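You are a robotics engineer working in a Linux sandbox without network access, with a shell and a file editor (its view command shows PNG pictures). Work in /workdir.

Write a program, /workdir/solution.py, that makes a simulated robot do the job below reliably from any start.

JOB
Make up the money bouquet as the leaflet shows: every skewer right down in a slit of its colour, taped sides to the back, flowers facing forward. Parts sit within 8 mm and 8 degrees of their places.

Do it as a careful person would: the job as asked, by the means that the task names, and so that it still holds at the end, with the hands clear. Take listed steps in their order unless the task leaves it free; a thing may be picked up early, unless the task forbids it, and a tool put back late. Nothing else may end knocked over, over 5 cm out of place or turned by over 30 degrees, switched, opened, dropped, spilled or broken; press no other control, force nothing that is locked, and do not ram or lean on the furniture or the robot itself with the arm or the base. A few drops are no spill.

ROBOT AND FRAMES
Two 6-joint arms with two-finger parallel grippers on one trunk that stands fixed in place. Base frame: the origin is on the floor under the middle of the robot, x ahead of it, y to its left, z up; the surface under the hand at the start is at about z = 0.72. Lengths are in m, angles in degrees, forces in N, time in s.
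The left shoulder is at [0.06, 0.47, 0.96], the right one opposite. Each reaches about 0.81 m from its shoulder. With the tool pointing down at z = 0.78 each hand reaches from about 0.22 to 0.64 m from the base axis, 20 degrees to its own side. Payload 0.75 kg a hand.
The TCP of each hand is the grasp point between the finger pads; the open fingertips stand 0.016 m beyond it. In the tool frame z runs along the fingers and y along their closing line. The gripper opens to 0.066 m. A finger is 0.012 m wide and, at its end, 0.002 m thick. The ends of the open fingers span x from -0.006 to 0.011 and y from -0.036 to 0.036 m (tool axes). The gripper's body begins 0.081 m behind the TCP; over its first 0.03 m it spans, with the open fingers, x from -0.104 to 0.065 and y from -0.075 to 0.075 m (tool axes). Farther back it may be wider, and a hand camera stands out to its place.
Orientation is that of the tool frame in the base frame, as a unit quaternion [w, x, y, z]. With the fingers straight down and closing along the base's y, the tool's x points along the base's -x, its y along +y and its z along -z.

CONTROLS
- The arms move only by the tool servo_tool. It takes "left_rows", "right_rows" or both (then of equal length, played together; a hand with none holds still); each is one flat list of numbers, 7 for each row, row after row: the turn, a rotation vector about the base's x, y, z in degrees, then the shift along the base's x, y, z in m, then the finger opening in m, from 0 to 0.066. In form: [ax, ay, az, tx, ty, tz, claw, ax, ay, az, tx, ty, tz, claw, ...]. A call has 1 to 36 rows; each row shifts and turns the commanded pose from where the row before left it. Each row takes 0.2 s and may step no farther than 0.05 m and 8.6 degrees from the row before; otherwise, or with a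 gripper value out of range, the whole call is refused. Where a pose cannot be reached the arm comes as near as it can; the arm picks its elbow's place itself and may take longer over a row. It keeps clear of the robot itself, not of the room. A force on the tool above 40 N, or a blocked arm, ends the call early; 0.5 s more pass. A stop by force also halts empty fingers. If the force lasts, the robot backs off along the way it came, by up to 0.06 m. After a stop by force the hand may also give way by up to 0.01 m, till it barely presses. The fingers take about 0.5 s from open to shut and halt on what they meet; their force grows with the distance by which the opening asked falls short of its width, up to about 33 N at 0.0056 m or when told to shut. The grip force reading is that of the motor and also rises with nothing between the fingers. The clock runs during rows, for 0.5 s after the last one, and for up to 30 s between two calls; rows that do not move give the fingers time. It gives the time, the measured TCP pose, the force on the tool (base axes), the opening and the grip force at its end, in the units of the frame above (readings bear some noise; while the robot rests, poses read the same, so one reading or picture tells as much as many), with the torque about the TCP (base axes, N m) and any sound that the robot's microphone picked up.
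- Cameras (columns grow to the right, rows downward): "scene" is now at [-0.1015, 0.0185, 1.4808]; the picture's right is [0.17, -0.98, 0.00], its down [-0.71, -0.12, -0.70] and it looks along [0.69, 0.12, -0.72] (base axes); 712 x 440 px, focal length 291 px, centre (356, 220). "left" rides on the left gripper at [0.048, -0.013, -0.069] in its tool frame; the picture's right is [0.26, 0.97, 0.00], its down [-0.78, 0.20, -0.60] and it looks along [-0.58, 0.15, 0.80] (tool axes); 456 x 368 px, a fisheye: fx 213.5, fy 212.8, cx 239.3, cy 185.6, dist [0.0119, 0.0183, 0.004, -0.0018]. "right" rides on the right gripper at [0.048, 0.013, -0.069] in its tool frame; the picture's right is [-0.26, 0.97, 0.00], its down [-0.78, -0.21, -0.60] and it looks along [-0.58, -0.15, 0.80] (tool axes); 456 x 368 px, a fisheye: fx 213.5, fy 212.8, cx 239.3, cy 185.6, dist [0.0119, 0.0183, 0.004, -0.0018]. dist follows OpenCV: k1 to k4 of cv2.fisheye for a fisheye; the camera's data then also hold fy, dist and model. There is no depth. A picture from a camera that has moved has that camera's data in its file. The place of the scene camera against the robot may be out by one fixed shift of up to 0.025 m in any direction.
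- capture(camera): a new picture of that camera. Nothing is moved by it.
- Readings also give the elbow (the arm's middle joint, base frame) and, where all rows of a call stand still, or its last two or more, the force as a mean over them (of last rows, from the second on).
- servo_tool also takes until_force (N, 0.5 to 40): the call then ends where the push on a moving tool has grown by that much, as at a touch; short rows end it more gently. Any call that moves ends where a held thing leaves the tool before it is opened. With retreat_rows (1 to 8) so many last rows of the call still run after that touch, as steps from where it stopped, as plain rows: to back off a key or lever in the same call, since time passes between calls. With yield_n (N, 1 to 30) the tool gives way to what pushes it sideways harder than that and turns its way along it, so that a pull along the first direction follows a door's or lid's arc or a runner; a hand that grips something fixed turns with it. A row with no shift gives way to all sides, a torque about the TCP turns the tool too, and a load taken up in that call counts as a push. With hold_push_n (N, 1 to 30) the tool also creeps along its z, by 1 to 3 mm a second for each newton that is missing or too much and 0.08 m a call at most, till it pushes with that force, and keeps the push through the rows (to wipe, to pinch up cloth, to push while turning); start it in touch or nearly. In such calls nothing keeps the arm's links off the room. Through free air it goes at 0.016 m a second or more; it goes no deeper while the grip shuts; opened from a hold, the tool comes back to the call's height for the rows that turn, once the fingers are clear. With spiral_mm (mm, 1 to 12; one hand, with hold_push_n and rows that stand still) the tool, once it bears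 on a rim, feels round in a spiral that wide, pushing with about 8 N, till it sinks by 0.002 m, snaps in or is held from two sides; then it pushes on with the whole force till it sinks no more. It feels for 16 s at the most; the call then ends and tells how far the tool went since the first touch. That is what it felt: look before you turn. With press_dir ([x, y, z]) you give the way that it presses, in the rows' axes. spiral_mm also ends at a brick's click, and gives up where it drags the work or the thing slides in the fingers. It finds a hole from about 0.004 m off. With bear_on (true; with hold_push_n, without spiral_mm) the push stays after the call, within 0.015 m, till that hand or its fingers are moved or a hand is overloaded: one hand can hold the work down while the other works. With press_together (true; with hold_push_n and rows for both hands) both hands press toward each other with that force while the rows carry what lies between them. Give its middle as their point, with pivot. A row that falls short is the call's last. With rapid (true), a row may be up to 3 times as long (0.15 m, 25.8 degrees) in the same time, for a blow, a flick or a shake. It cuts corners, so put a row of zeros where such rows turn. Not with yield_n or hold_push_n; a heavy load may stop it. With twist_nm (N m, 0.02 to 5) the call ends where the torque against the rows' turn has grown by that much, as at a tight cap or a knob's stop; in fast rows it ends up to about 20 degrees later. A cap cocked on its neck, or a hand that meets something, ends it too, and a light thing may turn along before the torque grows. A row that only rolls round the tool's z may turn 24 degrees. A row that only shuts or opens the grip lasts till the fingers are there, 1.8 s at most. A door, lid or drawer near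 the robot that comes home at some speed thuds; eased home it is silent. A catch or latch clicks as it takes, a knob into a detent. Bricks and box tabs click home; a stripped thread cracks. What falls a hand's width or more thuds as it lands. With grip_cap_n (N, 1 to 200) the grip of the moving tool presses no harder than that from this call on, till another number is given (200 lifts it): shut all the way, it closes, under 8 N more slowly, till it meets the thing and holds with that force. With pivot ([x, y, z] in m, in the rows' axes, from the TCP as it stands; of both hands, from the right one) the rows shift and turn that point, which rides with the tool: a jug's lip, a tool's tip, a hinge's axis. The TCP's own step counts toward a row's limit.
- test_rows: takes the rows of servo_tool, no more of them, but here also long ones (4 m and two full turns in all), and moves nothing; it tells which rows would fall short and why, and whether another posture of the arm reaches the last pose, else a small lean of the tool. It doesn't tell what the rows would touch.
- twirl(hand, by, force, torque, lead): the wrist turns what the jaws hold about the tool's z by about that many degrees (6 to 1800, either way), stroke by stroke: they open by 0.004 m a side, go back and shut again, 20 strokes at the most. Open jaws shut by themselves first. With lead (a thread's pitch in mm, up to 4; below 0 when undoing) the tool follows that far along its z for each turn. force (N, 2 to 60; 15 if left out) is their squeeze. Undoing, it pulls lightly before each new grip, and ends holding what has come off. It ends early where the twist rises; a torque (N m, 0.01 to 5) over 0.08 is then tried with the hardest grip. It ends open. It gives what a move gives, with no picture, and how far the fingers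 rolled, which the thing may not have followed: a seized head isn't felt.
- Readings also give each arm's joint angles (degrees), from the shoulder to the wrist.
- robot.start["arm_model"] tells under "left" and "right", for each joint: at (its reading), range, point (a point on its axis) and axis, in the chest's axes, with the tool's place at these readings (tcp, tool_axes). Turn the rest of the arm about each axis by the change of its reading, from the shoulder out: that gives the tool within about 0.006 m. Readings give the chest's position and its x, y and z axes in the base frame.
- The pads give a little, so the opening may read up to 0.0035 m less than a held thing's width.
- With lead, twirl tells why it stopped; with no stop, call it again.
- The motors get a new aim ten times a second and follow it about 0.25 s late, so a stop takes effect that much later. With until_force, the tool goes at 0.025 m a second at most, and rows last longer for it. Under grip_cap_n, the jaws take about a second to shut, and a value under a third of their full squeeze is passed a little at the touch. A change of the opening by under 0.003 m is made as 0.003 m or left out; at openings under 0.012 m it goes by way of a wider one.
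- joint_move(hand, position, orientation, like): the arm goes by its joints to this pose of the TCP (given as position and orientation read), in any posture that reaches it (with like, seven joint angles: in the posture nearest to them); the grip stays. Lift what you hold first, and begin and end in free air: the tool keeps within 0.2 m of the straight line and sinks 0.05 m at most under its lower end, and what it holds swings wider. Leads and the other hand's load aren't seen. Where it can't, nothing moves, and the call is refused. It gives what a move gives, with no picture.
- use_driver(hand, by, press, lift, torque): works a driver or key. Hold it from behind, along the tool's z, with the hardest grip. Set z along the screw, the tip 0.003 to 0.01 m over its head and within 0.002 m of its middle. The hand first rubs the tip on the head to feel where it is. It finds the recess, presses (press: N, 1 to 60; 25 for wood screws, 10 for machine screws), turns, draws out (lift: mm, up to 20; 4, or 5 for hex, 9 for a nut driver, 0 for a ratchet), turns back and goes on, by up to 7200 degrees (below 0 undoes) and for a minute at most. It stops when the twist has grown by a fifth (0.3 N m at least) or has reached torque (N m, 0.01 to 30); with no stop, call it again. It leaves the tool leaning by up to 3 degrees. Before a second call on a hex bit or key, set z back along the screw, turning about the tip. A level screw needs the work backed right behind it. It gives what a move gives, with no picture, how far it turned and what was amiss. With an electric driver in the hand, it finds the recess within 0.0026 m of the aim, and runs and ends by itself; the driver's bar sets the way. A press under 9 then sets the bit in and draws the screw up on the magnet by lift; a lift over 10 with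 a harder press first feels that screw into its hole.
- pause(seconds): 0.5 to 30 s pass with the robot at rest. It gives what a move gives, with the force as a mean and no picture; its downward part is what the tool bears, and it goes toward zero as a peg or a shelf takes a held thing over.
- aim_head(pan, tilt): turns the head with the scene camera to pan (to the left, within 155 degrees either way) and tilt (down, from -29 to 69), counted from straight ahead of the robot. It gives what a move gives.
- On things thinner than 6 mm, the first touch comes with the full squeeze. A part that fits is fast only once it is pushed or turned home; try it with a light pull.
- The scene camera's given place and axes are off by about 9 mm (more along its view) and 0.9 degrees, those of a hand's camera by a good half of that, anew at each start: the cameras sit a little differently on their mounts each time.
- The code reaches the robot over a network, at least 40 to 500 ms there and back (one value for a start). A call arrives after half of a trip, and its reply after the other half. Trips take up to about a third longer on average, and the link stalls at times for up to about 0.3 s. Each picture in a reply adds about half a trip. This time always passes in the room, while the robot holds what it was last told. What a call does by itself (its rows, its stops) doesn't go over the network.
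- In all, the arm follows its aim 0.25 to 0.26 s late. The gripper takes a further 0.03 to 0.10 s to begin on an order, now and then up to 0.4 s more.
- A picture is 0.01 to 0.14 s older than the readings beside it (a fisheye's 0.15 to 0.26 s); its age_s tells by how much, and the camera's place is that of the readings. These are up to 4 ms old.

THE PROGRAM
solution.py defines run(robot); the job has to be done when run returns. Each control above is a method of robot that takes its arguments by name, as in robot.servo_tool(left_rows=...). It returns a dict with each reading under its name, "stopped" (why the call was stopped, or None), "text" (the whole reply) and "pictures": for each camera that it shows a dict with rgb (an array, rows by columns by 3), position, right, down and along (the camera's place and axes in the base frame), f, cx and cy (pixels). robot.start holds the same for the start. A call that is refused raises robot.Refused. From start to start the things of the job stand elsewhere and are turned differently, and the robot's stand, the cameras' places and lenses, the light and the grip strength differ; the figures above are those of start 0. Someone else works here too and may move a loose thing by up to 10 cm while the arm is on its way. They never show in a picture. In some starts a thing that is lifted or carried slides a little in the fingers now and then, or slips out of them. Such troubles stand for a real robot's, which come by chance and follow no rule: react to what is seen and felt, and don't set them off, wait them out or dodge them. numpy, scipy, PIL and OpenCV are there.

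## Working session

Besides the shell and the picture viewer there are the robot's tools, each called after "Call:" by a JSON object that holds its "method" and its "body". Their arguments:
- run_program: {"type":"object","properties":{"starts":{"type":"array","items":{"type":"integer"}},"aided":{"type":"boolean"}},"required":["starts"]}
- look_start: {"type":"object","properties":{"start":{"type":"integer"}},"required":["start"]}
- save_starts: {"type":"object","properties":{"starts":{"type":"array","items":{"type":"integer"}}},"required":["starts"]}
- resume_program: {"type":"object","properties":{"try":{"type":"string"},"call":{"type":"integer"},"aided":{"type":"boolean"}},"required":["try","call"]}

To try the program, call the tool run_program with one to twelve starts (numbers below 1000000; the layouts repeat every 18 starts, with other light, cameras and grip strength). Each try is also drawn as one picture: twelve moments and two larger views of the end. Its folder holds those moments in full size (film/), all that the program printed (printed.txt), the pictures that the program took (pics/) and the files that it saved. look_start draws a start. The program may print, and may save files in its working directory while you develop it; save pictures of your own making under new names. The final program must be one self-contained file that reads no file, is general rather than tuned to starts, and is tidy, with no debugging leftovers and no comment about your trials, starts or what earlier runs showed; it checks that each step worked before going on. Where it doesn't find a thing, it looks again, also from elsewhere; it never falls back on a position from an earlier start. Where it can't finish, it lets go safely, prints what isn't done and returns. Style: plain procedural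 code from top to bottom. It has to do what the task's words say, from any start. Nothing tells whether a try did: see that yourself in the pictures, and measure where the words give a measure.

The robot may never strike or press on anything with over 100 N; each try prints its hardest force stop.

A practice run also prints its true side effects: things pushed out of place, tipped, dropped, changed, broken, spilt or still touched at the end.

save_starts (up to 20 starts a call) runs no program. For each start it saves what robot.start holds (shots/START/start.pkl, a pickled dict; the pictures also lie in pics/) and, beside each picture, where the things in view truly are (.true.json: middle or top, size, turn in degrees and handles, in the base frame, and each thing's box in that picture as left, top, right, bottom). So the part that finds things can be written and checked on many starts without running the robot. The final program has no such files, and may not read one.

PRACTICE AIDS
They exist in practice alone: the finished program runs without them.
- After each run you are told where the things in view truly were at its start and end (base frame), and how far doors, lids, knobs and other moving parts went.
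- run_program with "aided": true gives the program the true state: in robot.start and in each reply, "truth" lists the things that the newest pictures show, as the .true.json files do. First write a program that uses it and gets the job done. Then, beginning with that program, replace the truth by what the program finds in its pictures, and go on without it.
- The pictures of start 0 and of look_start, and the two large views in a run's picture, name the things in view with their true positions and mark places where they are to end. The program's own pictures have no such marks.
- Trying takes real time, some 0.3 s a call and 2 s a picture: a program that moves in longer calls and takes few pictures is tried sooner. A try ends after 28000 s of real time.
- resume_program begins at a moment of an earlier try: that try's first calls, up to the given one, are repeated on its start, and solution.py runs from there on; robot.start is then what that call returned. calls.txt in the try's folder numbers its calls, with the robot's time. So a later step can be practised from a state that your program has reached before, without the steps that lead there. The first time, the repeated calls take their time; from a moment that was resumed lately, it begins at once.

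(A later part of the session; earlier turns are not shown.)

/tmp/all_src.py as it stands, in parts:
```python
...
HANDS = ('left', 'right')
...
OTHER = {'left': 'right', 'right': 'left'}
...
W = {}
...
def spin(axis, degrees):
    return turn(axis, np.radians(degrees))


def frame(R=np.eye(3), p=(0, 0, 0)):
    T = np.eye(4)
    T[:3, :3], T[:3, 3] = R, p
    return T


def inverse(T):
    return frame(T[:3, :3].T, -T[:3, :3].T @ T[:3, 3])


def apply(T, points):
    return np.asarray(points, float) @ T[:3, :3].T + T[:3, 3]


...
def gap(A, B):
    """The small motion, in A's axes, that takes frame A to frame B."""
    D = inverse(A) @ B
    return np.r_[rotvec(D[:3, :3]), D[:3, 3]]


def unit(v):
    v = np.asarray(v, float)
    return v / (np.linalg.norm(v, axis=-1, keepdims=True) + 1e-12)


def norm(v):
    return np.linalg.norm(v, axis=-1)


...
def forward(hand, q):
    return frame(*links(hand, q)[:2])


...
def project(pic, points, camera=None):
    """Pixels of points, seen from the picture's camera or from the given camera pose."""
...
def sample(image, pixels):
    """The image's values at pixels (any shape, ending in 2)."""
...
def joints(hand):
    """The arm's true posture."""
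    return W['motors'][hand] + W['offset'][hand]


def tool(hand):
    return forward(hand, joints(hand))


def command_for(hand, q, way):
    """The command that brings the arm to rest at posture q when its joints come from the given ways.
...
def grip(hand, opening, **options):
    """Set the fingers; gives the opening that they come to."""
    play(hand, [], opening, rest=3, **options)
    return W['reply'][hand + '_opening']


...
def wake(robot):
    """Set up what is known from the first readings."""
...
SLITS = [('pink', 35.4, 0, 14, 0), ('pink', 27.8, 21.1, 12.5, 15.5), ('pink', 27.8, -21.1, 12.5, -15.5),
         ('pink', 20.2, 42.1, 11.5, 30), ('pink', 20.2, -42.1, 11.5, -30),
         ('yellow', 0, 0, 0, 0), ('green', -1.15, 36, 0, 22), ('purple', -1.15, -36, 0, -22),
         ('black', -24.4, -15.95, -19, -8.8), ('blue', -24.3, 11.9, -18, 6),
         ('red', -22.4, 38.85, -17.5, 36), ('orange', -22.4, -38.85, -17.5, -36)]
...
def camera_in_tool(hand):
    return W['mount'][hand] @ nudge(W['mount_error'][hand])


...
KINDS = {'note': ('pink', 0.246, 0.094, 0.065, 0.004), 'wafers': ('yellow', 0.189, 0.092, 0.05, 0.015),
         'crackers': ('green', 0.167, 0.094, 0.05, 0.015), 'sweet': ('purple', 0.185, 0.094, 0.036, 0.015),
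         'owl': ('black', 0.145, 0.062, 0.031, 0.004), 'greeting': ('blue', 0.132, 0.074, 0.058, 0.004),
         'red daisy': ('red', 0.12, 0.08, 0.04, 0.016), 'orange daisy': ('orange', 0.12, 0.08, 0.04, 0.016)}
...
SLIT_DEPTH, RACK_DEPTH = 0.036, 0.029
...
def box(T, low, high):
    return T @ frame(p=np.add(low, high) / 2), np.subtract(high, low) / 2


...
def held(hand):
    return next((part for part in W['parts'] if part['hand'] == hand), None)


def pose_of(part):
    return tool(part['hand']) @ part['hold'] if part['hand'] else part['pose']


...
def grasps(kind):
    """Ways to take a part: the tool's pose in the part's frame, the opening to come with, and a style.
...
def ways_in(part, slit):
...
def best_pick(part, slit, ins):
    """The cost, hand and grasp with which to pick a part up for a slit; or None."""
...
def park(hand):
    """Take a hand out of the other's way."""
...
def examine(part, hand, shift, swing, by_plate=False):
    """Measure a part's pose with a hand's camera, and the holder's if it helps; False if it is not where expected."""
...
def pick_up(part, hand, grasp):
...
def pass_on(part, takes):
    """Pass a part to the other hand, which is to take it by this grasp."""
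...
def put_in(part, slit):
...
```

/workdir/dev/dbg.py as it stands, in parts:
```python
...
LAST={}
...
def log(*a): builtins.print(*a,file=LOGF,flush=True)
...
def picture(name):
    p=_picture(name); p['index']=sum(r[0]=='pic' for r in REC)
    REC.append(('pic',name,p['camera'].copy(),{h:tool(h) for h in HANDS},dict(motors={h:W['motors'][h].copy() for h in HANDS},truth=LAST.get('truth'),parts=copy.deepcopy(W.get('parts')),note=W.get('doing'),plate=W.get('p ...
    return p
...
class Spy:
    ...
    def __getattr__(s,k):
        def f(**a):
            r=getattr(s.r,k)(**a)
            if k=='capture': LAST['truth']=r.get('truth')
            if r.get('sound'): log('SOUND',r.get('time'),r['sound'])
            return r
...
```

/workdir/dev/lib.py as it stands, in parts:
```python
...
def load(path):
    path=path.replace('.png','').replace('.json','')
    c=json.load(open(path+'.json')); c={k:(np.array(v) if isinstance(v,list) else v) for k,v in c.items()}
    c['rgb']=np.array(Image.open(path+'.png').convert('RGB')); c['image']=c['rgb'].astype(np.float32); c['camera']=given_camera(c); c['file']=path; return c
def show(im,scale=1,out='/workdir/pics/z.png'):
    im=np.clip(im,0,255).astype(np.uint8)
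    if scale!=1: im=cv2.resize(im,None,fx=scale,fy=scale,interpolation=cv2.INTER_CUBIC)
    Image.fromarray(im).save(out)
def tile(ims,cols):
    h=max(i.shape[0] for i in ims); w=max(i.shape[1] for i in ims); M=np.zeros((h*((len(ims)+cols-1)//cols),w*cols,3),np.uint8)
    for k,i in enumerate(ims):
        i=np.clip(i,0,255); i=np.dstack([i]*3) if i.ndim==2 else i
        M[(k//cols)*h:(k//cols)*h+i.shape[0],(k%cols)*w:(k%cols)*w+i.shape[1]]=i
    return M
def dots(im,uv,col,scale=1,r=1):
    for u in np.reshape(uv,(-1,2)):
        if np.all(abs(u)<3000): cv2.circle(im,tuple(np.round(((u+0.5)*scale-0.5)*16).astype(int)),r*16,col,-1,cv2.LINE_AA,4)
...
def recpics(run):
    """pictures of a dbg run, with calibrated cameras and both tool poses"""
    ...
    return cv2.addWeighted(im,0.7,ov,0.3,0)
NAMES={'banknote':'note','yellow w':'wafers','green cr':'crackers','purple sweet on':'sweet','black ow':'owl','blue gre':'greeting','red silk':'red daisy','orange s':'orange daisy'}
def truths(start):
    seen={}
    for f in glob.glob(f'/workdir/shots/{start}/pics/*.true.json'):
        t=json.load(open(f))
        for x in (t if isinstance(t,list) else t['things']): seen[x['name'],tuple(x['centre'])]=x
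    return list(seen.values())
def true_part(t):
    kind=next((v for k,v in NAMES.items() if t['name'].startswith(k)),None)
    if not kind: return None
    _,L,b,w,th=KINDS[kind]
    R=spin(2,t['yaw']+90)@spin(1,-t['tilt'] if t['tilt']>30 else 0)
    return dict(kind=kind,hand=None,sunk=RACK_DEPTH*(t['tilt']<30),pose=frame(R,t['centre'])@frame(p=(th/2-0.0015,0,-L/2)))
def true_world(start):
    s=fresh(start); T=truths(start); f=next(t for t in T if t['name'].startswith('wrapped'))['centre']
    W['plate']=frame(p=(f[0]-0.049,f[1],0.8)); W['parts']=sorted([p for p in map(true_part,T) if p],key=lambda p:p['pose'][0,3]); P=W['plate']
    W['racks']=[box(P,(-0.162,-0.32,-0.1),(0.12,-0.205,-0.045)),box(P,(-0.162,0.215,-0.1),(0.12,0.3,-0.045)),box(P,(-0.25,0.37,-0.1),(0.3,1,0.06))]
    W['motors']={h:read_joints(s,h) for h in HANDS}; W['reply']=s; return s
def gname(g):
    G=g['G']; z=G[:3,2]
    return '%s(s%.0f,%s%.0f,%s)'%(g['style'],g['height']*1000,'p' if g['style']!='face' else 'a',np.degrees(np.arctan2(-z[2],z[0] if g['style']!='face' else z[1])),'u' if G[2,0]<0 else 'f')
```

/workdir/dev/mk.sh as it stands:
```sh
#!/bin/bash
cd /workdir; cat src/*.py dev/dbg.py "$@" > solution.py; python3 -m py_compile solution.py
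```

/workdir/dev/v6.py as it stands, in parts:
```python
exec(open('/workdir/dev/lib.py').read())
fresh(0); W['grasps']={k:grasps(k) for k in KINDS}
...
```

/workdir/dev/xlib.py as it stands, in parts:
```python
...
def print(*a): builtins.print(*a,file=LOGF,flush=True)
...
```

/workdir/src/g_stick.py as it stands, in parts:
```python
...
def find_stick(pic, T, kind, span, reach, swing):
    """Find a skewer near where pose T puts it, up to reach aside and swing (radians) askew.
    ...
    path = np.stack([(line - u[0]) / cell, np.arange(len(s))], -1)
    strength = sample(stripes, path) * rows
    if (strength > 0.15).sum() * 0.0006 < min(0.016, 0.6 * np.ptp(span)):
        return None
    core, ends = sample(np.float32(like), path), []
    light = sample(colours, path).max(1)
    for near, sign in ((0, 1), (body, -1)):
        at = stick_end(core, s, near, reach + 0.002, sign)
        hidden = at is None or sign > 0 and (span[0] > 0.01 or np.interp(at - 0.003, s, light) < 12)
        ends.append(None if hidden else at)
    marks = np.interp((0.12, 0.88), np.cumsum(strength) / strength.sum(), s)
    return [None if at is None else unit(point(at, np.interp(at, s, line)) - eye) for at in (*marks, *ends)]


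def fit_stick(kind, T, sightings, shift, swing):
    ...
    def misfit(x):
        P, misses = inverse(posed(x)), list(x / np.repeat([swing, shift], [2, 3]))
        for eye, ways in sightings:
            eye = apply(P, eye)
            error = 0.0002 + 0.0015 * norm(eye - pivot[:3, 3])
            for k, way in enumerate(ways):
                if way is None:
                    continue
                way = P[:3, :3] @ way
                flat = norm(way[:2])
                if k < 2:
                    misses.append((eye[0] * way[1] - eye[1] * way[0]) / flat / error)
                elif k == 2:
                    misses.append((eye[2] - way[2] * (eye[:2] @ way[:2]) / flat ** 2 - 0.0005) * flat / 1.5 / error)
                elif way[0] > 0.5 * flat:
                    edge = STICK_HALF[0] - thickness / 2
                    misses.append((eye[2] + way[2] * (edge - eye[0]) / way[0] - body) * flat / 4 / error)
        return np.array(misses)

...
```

```bash
cd /workdir; cat > dev/state.py <<'EOF'
"""state.py RUN [checkpoint index] -> dev/st.py with the embedded state"""
import sys,pickle,base64,glob,zlib
run=glob.glob(f'/workdir/runs/{sys.argv[1]}*')[0]; REC,w=pickle.load(open(run+'/rec.pkl','rb'))
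if len(sys.argv)>2:
    c=[r for r in REC if r[0]=='check' and r[1]==int(sys.argv[2])][-1]; w=c[2]
else: w={k:w[k] for k in ('offset','mount_error','plate','whites','views')}
open('/workdir/dev/st.py','w').write('import base64,zlib\nSTATE=pickle.loads(zlib.decompress(base64.b64decode(%r)))\n'%base64.b64encode(zlib.compress(pickle.dumps(w))))
EOF
python3 dev/state.py 016_start0
python3 - <<'EOF'
s=open('/workdir/dev/dbg.py').read()
s=s.replace("""            r=getattr(s.r,k)(**a)
""","""            r=getattr(s.r,k)(**a); LAST['calls']=LAST.get('calls',0)+1
""")
s+='''
NAMES={'banknote':'note','yellow w':'wafers','green cr':'crackers','purple sweet on':'sweet','black ow':'owl','blue gre':'greeting','red silk':'red daisy','orange s':'orange daisy'}
def kind_of(t): return next((v for k,v in NAMES.items() if t['name'].startswith(k) and 'carton' not in t['name']),None)
def true_part(t):
    kind=kind_of(t)
    if not kind: return None
    _,L,b,w,th=KINDS[kind]
    R=spin(2,t['yaw']+90)@spin(1,-t['tilt'] if t['tilt']>30 else 0)
    return dict(kind=kind,hand=None,sunk=RACK_DEPTH*(t['tilt']<30),slit=None,pose=frame(R,t['centre'])@frame(p=(th/2-0.0012,0,-L/2)))
def vs_truth(part,tr=None):
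    tr=[t for t in (tr or LAST.get('truth') or []) if kind_of(t)==part['kind']]
    if not tr: return 'no truth'
    _,L,b,w,th=KINDS[part['kind']]; T=pose_of(part); c=apply(T,(0.0012-th/2,0,L/2)); t=min(tr,key=lambda t:norm(t['centre']-c))
    return 'true-est %s tilt %d/%.0f yaw %d z0 %.0f'%((t['centre']-c)*1000,t['tilt'],np.degrees(np.arccos(T[2,2])),t['yaw'],t['foot_top_z'][0]*1000)
def gname(g):
    G=g['G']; z=G[:3,2]
    return '%s(s%.0f,%s%.0f,%s)'%(g['style'],g['height']*1000,'p' if g['style']!='face' else 'a',np.degrees(np.arctan2(-z[2],z[0] if g['style']!='face' else z[1])),'u' if G[2,0]<0 else 'f')
def checkpoint(tag=''):
    n=LAST.get('calls',0); REC.append(('check',n,copy.deepcopy({k:v for k,v in W.items() if k not in('robot','reply','grasps')}))); log('CHECK',n,tag,'t',W['reply']['time'],'real %.0f cpu %.0f'%(time.time()-T0,time.process_time()))
T0=time.time()
def wrap(name,after):
    f=globals()[name]
    def g(*a,**k):
        r=f(*a,**k); after(r,*a,**k); return r
    globals()[name]=g
def after_find(r,pic,T,kind,span,reach,swing):
    REC.append(('find',pic['index'],pic['camera'].copy(),T.copy(),kind,span,reach,swing,r))
wrap('find_stick',after_find)
def after_fit(r,kind,T,s,*a):
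    d=gap(T,r[0]); log('   fit',len(s),'rot',np.degrees(d[:3]),'tip',d[3:]*1000,'sd %.1f %.1f worst %.1f'%(r[1]*1000,r[2]*1000,r[3]),[''.join('-' if w is None else '+' for w in ways[2:]) for _,ways in s])
wrap('fit_stick',after_fit)
wrap('examine',lambda r,part,hand,*a,**k: log('  examine',hand[0],r,'pic',sum(x[0]=='pic' for x in REC)-1,vs_truth(part)))
wrap('grip',lambda r,hand,o,**k: o<0.001 and not k and log('  grip',hand[0],r,W['reply'][hand+'_gripper_force']))
wrap('tip_in',lambda r,slit,part: log('   tip',r*1000,'F',W['reply'][part['hand']+'_force'],'w',W['reply'][part['hand']+'_opening']))
'''
open('/workdir/dev/dbg.py','w').write(s)
EOF
cat > dev/x7.py <<'EOF'
def experiment(robot):
    wake(robot); W['verbose']=0; W.update(STATE); W['grasps']={k:grasps(k) for k in KINDS}; P=W['plate']
    W['command']={h:command_for(h,joints(h),0) for h in HANDS}
    W['parts']=sorted([p for p in map(true_part,robot.start['truth']) if p],key=lambda p:p['pose'][0,3])
    W['racks']=[box(P,(-0.162,-0.32,-0.1),(0.12,-0.205,-0.045)),box(P,(-0.162,0.215,-0.1),(0.12,0.3,-0.045)),box(P,(-0.25,0.37,-0.1),(0.3,1,0.06))]
    for slit in range(12):
        checkpoint(slit)
        part=next(p for p in W['parts'] if KINDS[p['kind']][0]==SLITS[slit][0] and p['slit'] is None)
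        ins=ways_in(part,slit); cost,hand,chain=best_pick(part,slit,ins)
        park(OTHER[hand]); grip(hand,0.04); examine(part,hand,0.004,0.03)
        cost,hand,chain=best_pick(part,slit,ins); log('SLIT',slit,part['kind'],hand,'%.1f'%cost,' > '.join(map(gname,chain)))
        park(OTHER[hand]); pick_up(part,hand,chain[0])
        for takes in chain[1:]: pass_on(part,takes)
        put_in(part,slit); picture(OTHER[part['hand'] or hand]); picture('scene'); log('  placed',vs_truth(part))
EOF
dev/mk.sh dev/st.py dev/x7.py
```

```text
(no output)
```

Call:
{"method": "run_program", "body": {"starts": [0], "aided": true}}

```text
start 0: the program ran to its end; ended at 30 s after 9 calls; force stops 0; side effects: none; picture: runs/017_start0/film.png
truly, at the start (base frame, m): banknote on a skewer middle [0.342, 0.255, 0.849], turned -90.0 degrees; banknote on a skewer middle [0.402, 0.3, 0.849], turned -90.0 degrees; banknote on a skewer middle [0.462, 0.255, 0.849], turned -90.0 degrees; banknote on a skewer middle [0.522, 0.3, 0.849], turned -90.0 degrees; banknote on a skewer middle [0.582, 0.255, 0.849], turned -90.0 degrees; yellow wafers on a skewer middle [0.577, -0.205, 0.82], turned -90.0 degrees; green crackers on a skewer middle [0.538, -0.28, 0.809], turned -90.0 degrees; purple sweet on a skewer middle [0.497, -0.205, 0.818], turned -90.0 degrees; blue greeting on a skewer middle [0.464, -0.28, 0.792], turned -90.0 degrees; black owl on a skewer middle [0.424, -0.205, 0.798], turned -90.0 degrees; red silk daisy middle [0.286, -0.156, 0.728], turned 157.0 degrees; orange silk daisy middle [0.34, -0.103, 0.728], turned -139.0 degrees; wrapped foot with marked slits middle [0.535, 0.02, 0.868], turned -90.0 degrees; pink thank-you topper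 middle [0.426, 0.456, 0.78], turned -90.0 degrees; purple sweet carton middle [0.32, 0.46, 0.755], turned -90.0 degrees; purple sweet carton middle [0.32, 0.53, 0.755], turned -90.0 degrees
truly, at the end (base frame, m): banknote on a skewer middle [0.342, 0.255, 0.849], turned -90.0 degrees; banknote on a skewer middle [0.402, 0.3, 0.849], turned -90.0 degrees; banknote on a skewer middle [0.462, 0.255, 0.849], turned -90.0 degrees; banknote on a skewer middle [0.522, 0.3, 0.849], turned -90.0 degrees; banknote on a skewer middle [0.582, 0.255, 0.849], turned -90.0 degrees; yellow wafers on a skewer middle [0.577, -0.205, 0.82], turned -90.0 degrees; green crackers on a skewer middle [0.538, -0.28, 0.809], turned -90.0 degrees; purple sweet on a skewer middle [0.497, -0.205, 0.818], turned -90.0 degrees; blue greeting on a skewer middle [0.464, -0.28, 0.792], turned -90.0 degrees; black owl on a skewer middle [0.424, -0.205, 0.798], turned -90.0 degrees; red silk daisy middle [0.286, -0.156, 0.728], turned 157.0 degrees; orange silk daisy middle [0.34, -0.103, 0.728], turned -139.0 degrees; purple sweet carton middle [0.32, 0.46, 0.755], turned -90.0 degrees; pink thank-you topper middle [0.426, 0.456, 0.78], turned -90.0 degrees; purple sweet carton middle [0.32, 0.53, 0.755], turned -90.0 degrees; purple sweet carton middle [0.32, 0.6, 0.755], turned -90.0 degrees
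```

```bash
cd /workdir; cat runs/017_start0/log.txt | cut -c1-250
```

```text
CHECK 0 0 t 0.0 real 0 cpu 1
   fit 1 rot [-0.1 -0.2  0. ] tip [-0.1 -3.1 -8.4] sd 4.0 2.0 worst 0.6 ['-+']
Traceback (most recent call last):
  File "solution.py", line 1380, in run
    try: experiment(Spy(robot))
         ~~~~~~~~~~^^^^^^^^^^^^
  File "solution.py", line 1432, in experiment
    park(OTHER[hand]); grip(hand,0.04); examine(part,hand,0.004,0.03)
                                        ~~~~~~~^^^^^^^^^^^^^^^^^^^^^^
  File "solution.py", line 1410, in g
    r=f(*a,**k); after(r,*a,**k); return r
  File "solution.py", line 1218, in examine
    T, across, along, worst = fit_stick(part['kind'], guess, sightings, shift, swing)
                              ~~~~~~~~~^^^^^^^^^^^^^^^^^^^^^^^^^^^^^^^^^^^^^^^^^^^^^^
  File "solution.py", line 1410, in g
    r=f(*a,**k); after(r,*a,**k); return r
  File "solution.py", line 1171, in fit_stick
    fit = least_squares(misfit, np.zeros(5), x_scale=[0.02, 0.02, 0.001, 0.001, 0.001], loss='soft_l1', f_scale=1.5)
ValueError: could not broadcast input array from shape (10,) into shape (11,)
```

```bash
cd /workdir; python3 - <<'EOF'
s=open('/workdir/src/g_stick.py').read()
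s=s.replace("""                elif way[0] > 0.5 * flat:
""","""                else:
""")
s=s.replace("""        hidden = at is None or sign > 0 and (span[0] > 0.01 or np.interp(at - 0.003, s, light) < 12)
        ends.append(None if hidden else at)""","""        if sign > 0:
            clear = at is not None and span[0] < 0.01 and np.interp(at - 0.003, s, light) > 12
        else:
            clear = unit(view @ T[:3, :2])[0] > 0.5 and 'daisy' not in kind
        ends.append(at if clear else None)""")
open('/workdir/src/g_stick.py','w').write(s)
EOF
cat > dev/finds.py <<'EOF'
"""finds.py RUN first last [redo]: strips of the find_stick calls"""
exec(open('/workdir/dev/lib.py').read())
run=glob.glob(f'/workdir/runs/{sys.argv[1]}*')[0]; REC,w=pickle.load(open(run+'/rec.pkl','rb')); P=recpics(sys.argv[1]); ims=[]
for r in REC:
    if r[0]!='find' or not int(sys.argv[2])<=r[1]<=int(sys.argv[3]): continue
    _,i,cam,T,kind,span,reach,swing,ways=r; p=P[i]; p['camera']=cam; eye=cam[:3,3]; mid=apply(T,[0,0,np.mean(span)])
    if len(sys.argv)>4: ways=find_stick(p,T,kind,span,reach,swing)
    e=unit(np.cross(T[:3,2],mid-eye)); c=0.0004; s,u=np.meshgrid(np.arange(0.125,-0.02,-c),np.arange(-0.02,0.02,c),indexing='ij')
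    raw=sample(p['image'],project(p,T[:3,3]+s[...,None]*T[:3,2]+u[...,None]*e)); im=np.ascontiguousarray((255*(raw/255)**0.7).astype(np.uint8))
    cv2.putText(im,'%d%s %.0f %.0f'%(i,p['name'][0],np.degrees(np.arccos(e@T[:3,1])),norm(mid-eye)*1000),(1,358),0,0.4,(255,255,0)); im[12::25,50]=(0,255,255); im[312,47:54]=(0,255,255)
    n=np.cross(e,T[:3,2])
    for k,wy in enumerate(ways or []):
        if wy is None: continue
        X=eye+wy*((T[:3,3]-eye)@n)/(wy@n)-T[:3,3]; dots(im,[(X@e+0.02)/c,(0.125-X@T[:3,2])/c],(255,0,0) if k<2 else (0,0,255),r=2)
    ims.append(im)
show(tile(ims,min(len(ims),18)))
EOF
python3 dev/finds.py 017 0 99; dev/mk.sh dev/st.py dev/x7.py
```

```text
(no output)
```

Call:
{"method": "run_program", "body": {"starts": [0], "aided": true}}

```text
start 0: the program ran to its end; ended at 365 s after 126 calls; force stops 0; side effects: mb note3 is still touched; picture: runs/018_start0/film.png
truly, at the start (base frame, m): banknote on a skewer middle [0.342, 0.255, 0.849], turned -90.0 degrees; banknote on a skewer middle [0.402, 0.3, 0.849], turned -90.0 degrees; banknote on a skewer middle [0.462, 0.255, 0.849], turned -90.0 degrees; banknote on a skewer middle [0.522, 0.3, 0.849], turned -90.0 degrees; banknote on a skewer middle [0.582, 0.255, 0.849], turned -90.0 degrees; yellow wafers on a skewer middle [0.577, -0.205, 0.82], turned -90.0 degrees; green crackers on a skewer middle [0.538, -0.28, 0.809], turned -90.0 degrees; purple sweet on a skewer middle [0.497, -0.205, 0.818], turned -90.0 degrees; blue greeting on a skewer middle [0.464, -0.28, 0.792], turned -90.0 degrees; black owl on a skewer middle [0.424, -0.205, 0.798], turned -90.0 degrees; red silk daisy middle [0.286, -0.156, 0.728], turned 157.0 degrees; orange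 silk daisy middle [0.34, -0.103, 0.728], turned -139.0 degrees; wrapped foot with marked slits middle [0.535, 0.02, 0.868], turned -90.0 degrees; pink thank-you topper middle [0.426, 0.456, 0.78], turned -90.0 degrees; purple sweet carton middle [0.32, 0.46, 0.755], turned -90.0 degrees; purple sweet carton middle [0.32, 0.53, 0.755], turned -90.0 degrees
truly, at the end (base frame, m): banknote on a skewer middle [0.541, 0.018, 0.885], turned -90.0 degrees; banknote on a skewer middle [0.533, 0.066, 0.881], turned -86.0 degrees; banknote on a skewer middle [0.418, 0.086, 0.904], turned 22.0 degrees; banknote on a skewer middle [0.522, 0.3, 0.849], turned -90.0 degrees; banknote on a skewer middle [0.582, 0.255, 0.849], turned -90.0 degrees; yellow wafers on a skewer middle [0.577, -0.205, 0.82], turned -90.0 degrees; green crackers on a skewer middle [0.538, -0.28, 0.809], turned -90.0 degrees; purple sweet on a skewer middle [0.497, -0.205, 0.818], turned -90.0 degrees; blue greeting on a skewer middle [0.464, -0.28, 0.792], turned -90.0 degrees; black owl on a skewer middle [0.424, -0.205, 0.798], turned -90.0 degrees; red silk daisy middle [0.286, -0.156, 0.728], turned 157.0 degrees; orange silk daisy middle [0.34, -0.103, 0.728], turned -139.0 degrees; wrapped foot with marked slits middle [0.535, 0.02, 0.868], turned -90.0 degrees; bouquet leaflet middle [0.786, 0.02, 1.069], turned -90.0 degrees; pink thank-you topper middle [0.426, 0.456, 0.78], turned -90.0 degrees; purple sweet carton middle [0.32, 0.46, 0.755], turned -90.0 degrees
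```

```bash
cd /workdir; cat runs/018_start0/log.txt | grep -v '^ *\(\^\|~\)' | cut -c1-200;  python3 dev/finds.py 018 0 99
```

```text
CHECK 0 0 t 0.0 real 0 cpu 1
   fit 1 rot [-0.1 -0.2  0. ] tip [-0.1 -3.1 -8.4] sd 4.0 2.0 worst 0.6 ['-+']
   fit 2 rot [ 0.2 -1.2  0. ] tip [ 4. -2. -6.] sd 0.6 2.7 worst 2.2 ['-+', '-+']
  examine l True pic 1 true-est [-1.5  2.4  6. ] tilt 1/1 yaw -90 z0 726
SLIT 0 note left 0.8 front(s72,p30,u)
  grip l 0.0046 32.5
   fit 1 rot [-0.6 -1.2  0. ] tip [3.3 0.6 4.8] sd 4.0 2.8 worst 0.1 ['+-']
   fit 2 rot [-1.   1.3 -0. ] tip [-0.9 -0.2  7.9] sd 0.8 0.8 worst 2.0 ['+-', '++']
  examine r True pic 3 true-est [-1.4 -2.9 -4.9] tilt 15/15 yaw -90 z0 834
   fit 1 rot [ 0.1 -0.1  0. ] tip [0.2 0.6 0.5] sd 1.0 0.8 worst 0.8 ['++']
   tip [1.4 1.8 6.4] F [0.4, 0.3, 1.8] w 0.0046
   fit 1 rot [ 0.2 -0.1  0. ] tip [0.7 0.4 0.6] sd 1.0 0.9 worst 1.2 ['++']
   tip [-1.4 -1.1  4.3] F [-1.0, -1.1, 1.3] w 0.0046
   tip [  0.4   0.7 -15.1] F [0.5, -1.0, 1.0] w 0.0046
   tip [  3.    1.4 -31.1] F [-1.3, 1.7, 10.7] w 0.0046
  placed true-est [-3.1 -1.1 -1.2] tilt 13/14 yaw -90 z0 764
CHECK 42 1 t 107.7 real 92 cpu 8
  mv r t 114.8 to [ 300. -460. 1130.] err [ 191.   259.7 -135.6] [ 10.5 -29.8  51.2] F [1.4, 1.0, -1.2] w 0.0659  ('STOP', None, ['row 12 (row 12: joint 4 at its end (1 is at the shoulder); short by 0
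   fit 1 rot [-0.3 -0.6  0. ] tip [ 1.9 -0.8  0. ] sd 4.0 4.0 worst 0.2 ['--']
   fit 2 rot [ 1.1 -1.1  0. ] tip [ 0.9 -2.7  0.8] sd 0.5 1.7 worst 0.3 ['--', '-+']
  examine l True pic 9 true-est [ 1.4  5.2 -0.8] tilt 1/2 yaw -90 z0 726
SLIT 1 note left 1.1 face(s226,a135,u)
  grip l 0.0 33.2
   fit 1 rot [-0.6 -0.  -0. ] tip [0.6 3.6 2.9] sd 2.7 0.8 worst 0.3 ['++']
  mv r t 186.9 to [476.6  11.6 906. ] err [-86.6  46.9 -44.1] [ 41.   65.  -96.9] F [-0.3, -2.4, 0.3] w 0.0659  ('STOP', None, ['row 20 (row 20: joint 4 at its end (1 is at the shoulder); short by 0.0
  mv r t 188.2 to [476.6  11.6 906. ] err [-89.6  58.2 -42.3] [ 43.   68.  -94.8] F [-0.7, -2.8, 1.2] w 0.0659  ('STOP', None, ['row 2 (row 2: joint 4 at its end (1 is at the shoulder); short by 0.006
  mv r t 205.3 to [483.  -43.9 916.2] err [ 31.9  90.  346.5] [ 12.5 -54.8 -31.8] F [-0.7, 0.3, -0.6] w 0.0659  ('STOP', None, ['row 28 (row 28: joint 6 at its end (1 is at the shoulder); short by 0.0
   fit 2 rot [-0.7  0.3  0. ] tip [2.9 4.7 3.5] sd 0.4 0.7 worst 1.8 ['++', '+-']
  examine r True pic 12 true-est [-1.8 -1.2 -5.8] tilt 20/20 yaw -87 z0 817
   tip [-0.6  0.1  3.8] F [7.1, -3.0, -0.4] w 0.0
   tip [  1.5   0.  -15.2] F [-1.4, -0.1, 0.4] w 0.0
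   tip [  4.6  -1.4 -28.3] F [2.9, 2.5, 11.0] w 0.0
  placed true-est [-0.7  2.5 -2.6] tilt 20/20 yaw -86 z0 757
CHECK 86 2 t 232.7 real 202 cpu 15
   fit 1 rot [0. 0. 0.] tip [ 0.9 -0.4 -0. ] sd 4.0 4.0 worst 0.0 ['--']
   fit 2 rot [ 0.4 -0.2  0. ] tip [ 0.4 -1.5  1.8] sd 0.4 1.7 worst 0.2 ['--', '-+']
  examine l True pic 17 true-est [-0.   2.4 -1.8] tilt 1/0 yaw -90 z0 726
SLIT 2 note left 2.1 face(s226,a75,f) > front(s52,p30,u)
  grip l 0.0 32.8
   fit 1 rot [ 0.1 -0.2  0. ] tip [-1.  5.  1.] sd 2.2 1.4 worst 0.0 ['++']
   fit 2 rot [-0.1 -0.1 -0. ] tip [-0.1  5.3  1.3] sd 0.3 0.6 worst 1.2 ['++', '+-']
  examine r True pic 20 true-est [-0.3  1.6 -5. ] tilt 49/49 yaw 22 z0 806
  grip r 0.0 26.3
Traceback (most recent call last):
  File "solution.py", line 1383, in run
    try: experiment(Spy(robot))
  File "solution.py", line 1438, in experiment
    for takes in chain[1:]: pass_on(part,takes)
  File "solution.py", line 1305, in pass_on
    hold, opening = close_on(part, taker, takes), part['grasp']['claw']
  File "solution.py", line 1257, in close_on
    raise Trouble('the fingers closed on nothing')
<run_path>.Trouble: the fingers closed on nothing
```

View /workdir/pics/z.png

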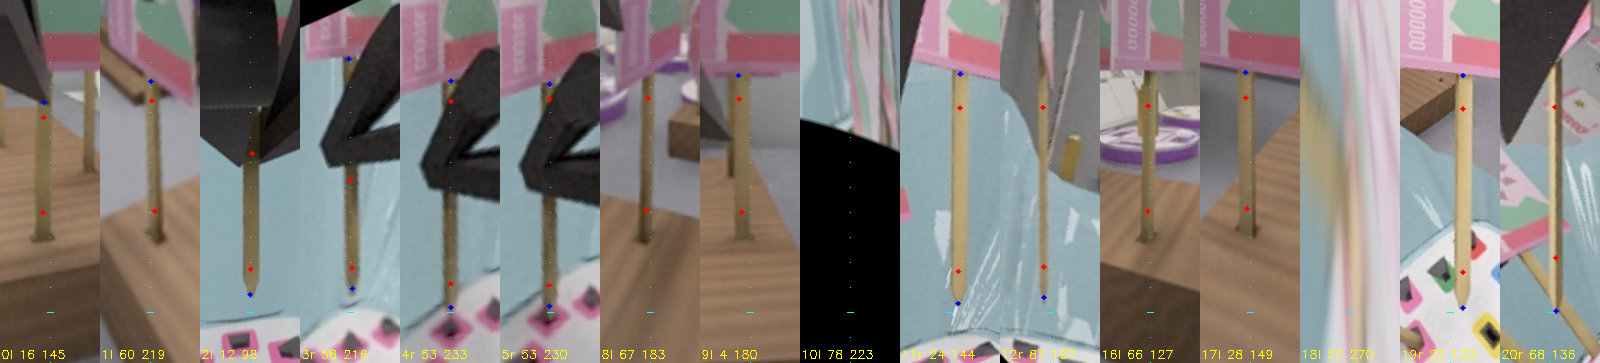

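```bash
cd /workdir; cat > dev/stops.py <<'EOF'
import pickle,sys,glob,numpy as np
np.set_printoptions(precision=0,suppress=True,linewidth=200)
for r in glob.glob(f'/workdir/runs/{sys.argv[1]}*'):
    REC,w=pickle.load(open(f'{r}/rec.pkl','rb'))
    for m in REC:
        if m[0]=='move' and (not m[-1] or m[2][4]*m[3][4]<0 or abs(m[3]-m[5]-m[7]).max()>0.1): print(m[1][0],m[-1],np.degrees(m[2]-m[7]),np.degrees(m[3]-m[7]),np.degrees(m[5]))
EOF
python3 dev/stops.py 018; ls runs/018_start0/film; tail -8 runs/018_start0/calls.txt | cut -c1-200
```

```text
l True [ 73.  18. 139. -74.  56. 152.] [ -1. -13. 156. -97. -43.  52.] [ -1. -13. 156. -98. -42.  53.]
l True [ 64.  19. 145.  74. -57. -16.] [ 55.  48.  57. -46.  53.  78.] [ 55.  48.  58. -46.  53.  78.]
r False [ 38.  23. 120. 142.  38.  41.] [ 22. -36. 114. 156. -84.  47.] [ 32.   5. 118. 150.   0.  39.]
r True [ 32.   5. 118. 150.   0.  39.] [ 22. -36. 114. 156. -84.  47.] [ 23. -36. 110. 155. -86.  48.]
r False [ 58.  36.  93.  85. -29. -19.] [  44.   44.   59.   22.   50. -150.] [  59.   37.   90.  163.   -4. -162.]
r False [  59.   37.   90.  163.   -4. -162.] [  44.   44.   59.   22.   50. -150.] [  59.   38.   90.  173.   -0. -171.]
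r True [  59.   38.   90.  173.   -0. -171.] [  44.   44.   59.   22.   50. -150.] [  45.   47.   53.   20.   54. -146.]
r False [  45.   47.   53.   20.   54. -146.] [  30.   41.   80. -100.  -59.   18.] [  48.   28.   54.   69.    4. -166.]
r True [  48.   28.   54.   69.    4. -166.] [  30.   41.   80. -100.  -59.   18.] [ 29.  36.  86. -98. -61.  16.]
r True [ 30.  39.  82. -99. -59.  17.] [ 22. -36. 114. -24.  82.   2.] [ 23. -33. 108. -28.  86.   2.]
l True [  58.   55.   82.  -50.   97. -147.] [  42.   17.  146.   20.  -41. -109.] [  43.   18.  146.   22.  -42. -110.]
l True [  42.   18.  146.   22.  -42. -109.] [ 36.  28.  61. -13.  99. -52.] [ 36.  27.  61. -14. 100. -52.]
00_0s.png
01_26s.png
02_48s.png
03_82s.png
04_102s.png
05_115s.png
06_146s.png
07_177s.png
08_213s.png
09_264s.png
10_314s.png
11_365s.png
119 349.6 s servo_tool
120 351.6 s servo_tool
121 354.2 s servo_tool
122 356.8 s servo_tool
123 358.9 s servo_tool
124 361.3 s servo_tool
125 363.0 s servo_tool
126 364.4 s servo_tool
```

View /workdir/runs/018_start0/film.png

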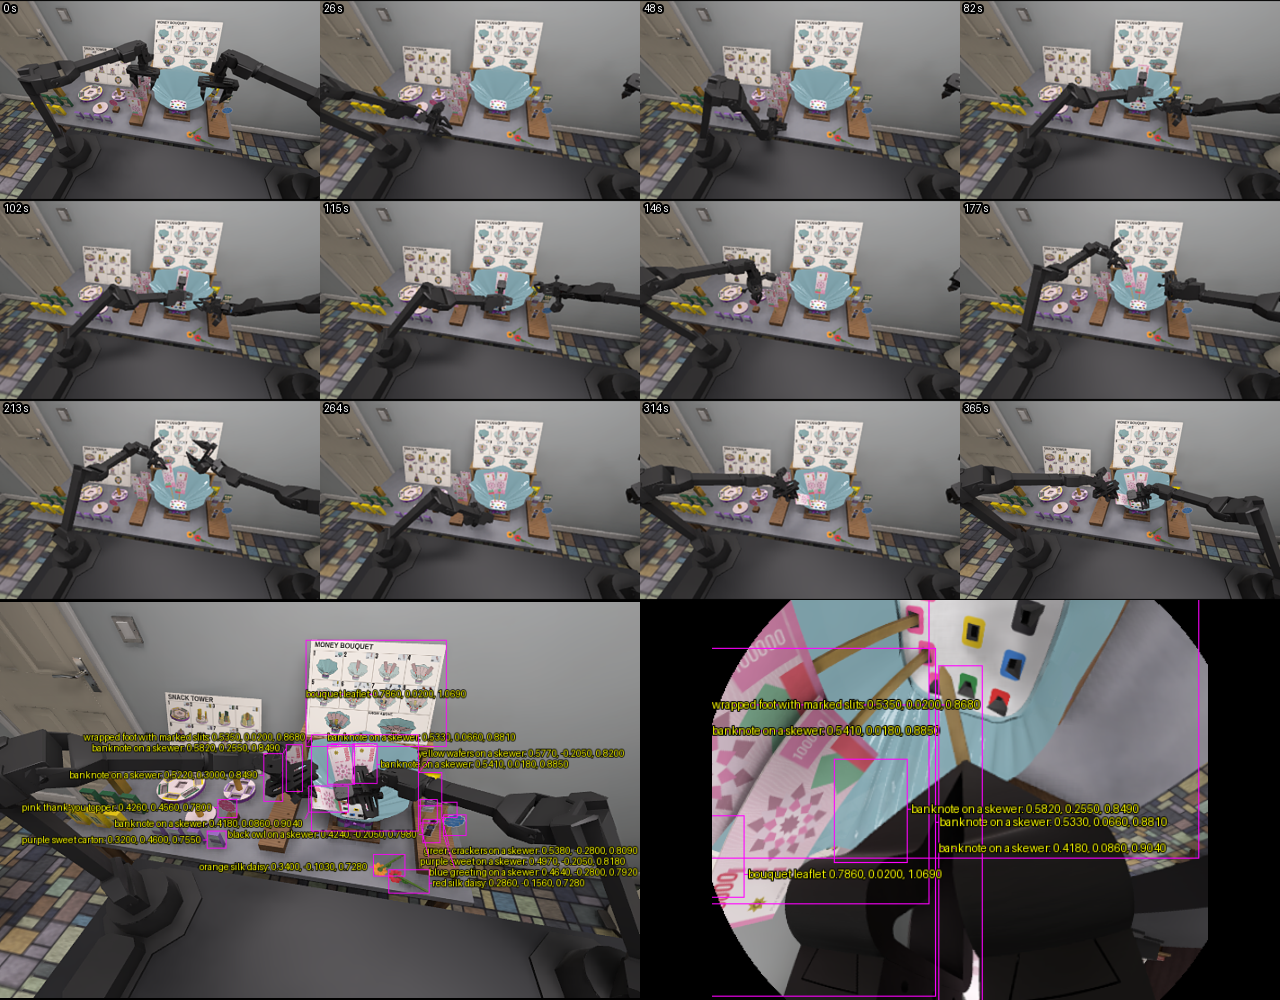

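```bash
cd /workdir; cat > dev/v7.py <<'EOF'
exec(open('/workdir/dev/lib.py').read())
P=recpics('018'); REC,w=pickle.load(open('/workdir/runs/018_start0/rec.pkl','rb'))
part=held('left'); T=pose_of(part); R=tool('right'); h=inverse(R)@T
print('stick in right tool',apply(h,[0,0,0.052])*1000,h[:3,:3])
for m in REC[-6:]:
    if m[0]=='move': print(m[1],(forward(m[1],m[5]+m[7])[:3,3]-forward(m[1],m[3])[:3,3])*1000,m[8])
p=P[-1]; p['camera']=R@camera_in_tool('right')
im=np.array(Image.open('/workdir/runs/018_start0/film.png').convert('RGB'))[602:1000,712:1208]; k=im.shape[1]/456; print(im.shape)
im=cv2.resize(im,None,fx=2,fy=2); dots(im,project(p,apply(T,[(0,0,s) for s in np.arange(0,0.1,0.01)])),(255,0,0),2*k,3); dots(im,project(p,apply(R,[(x,0,z) for x in (0,0.009) for z in (0,0.01,0.0195)])),(0,255,0),2*k,3)
dots(im,project(p,apply(W['plate'],[(x/1000,y/1000,0) for _,x,y,_,_ in SLITS])),(0,255,255),2*k,3); show(im)
EOF
python3 dev/v7.py
```

```text
stick in right tool [-0.15 -1.06 19.69] [[-0.5  -0.   -0.87]
 [-0.    1.   -0.  ]
 [ 0.87 -0.   -0.5 ]]
right [11.24 -6.8  20.28] [-0.4, 0.4, -1.5]
right [-2.35 -7.32 12.49] [-2.0, -3.2, -0.2]
right [-5.65 -8.13 11.48] [-3.6, -4.2, -0.5]
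right [-6.05 -9.   10.4 ] [-2.9, -2.3, 0.3]
right [-5.32 -7.36 11.61] [-3.3, -3.5, -0.5]
(398, 496, 3)
```

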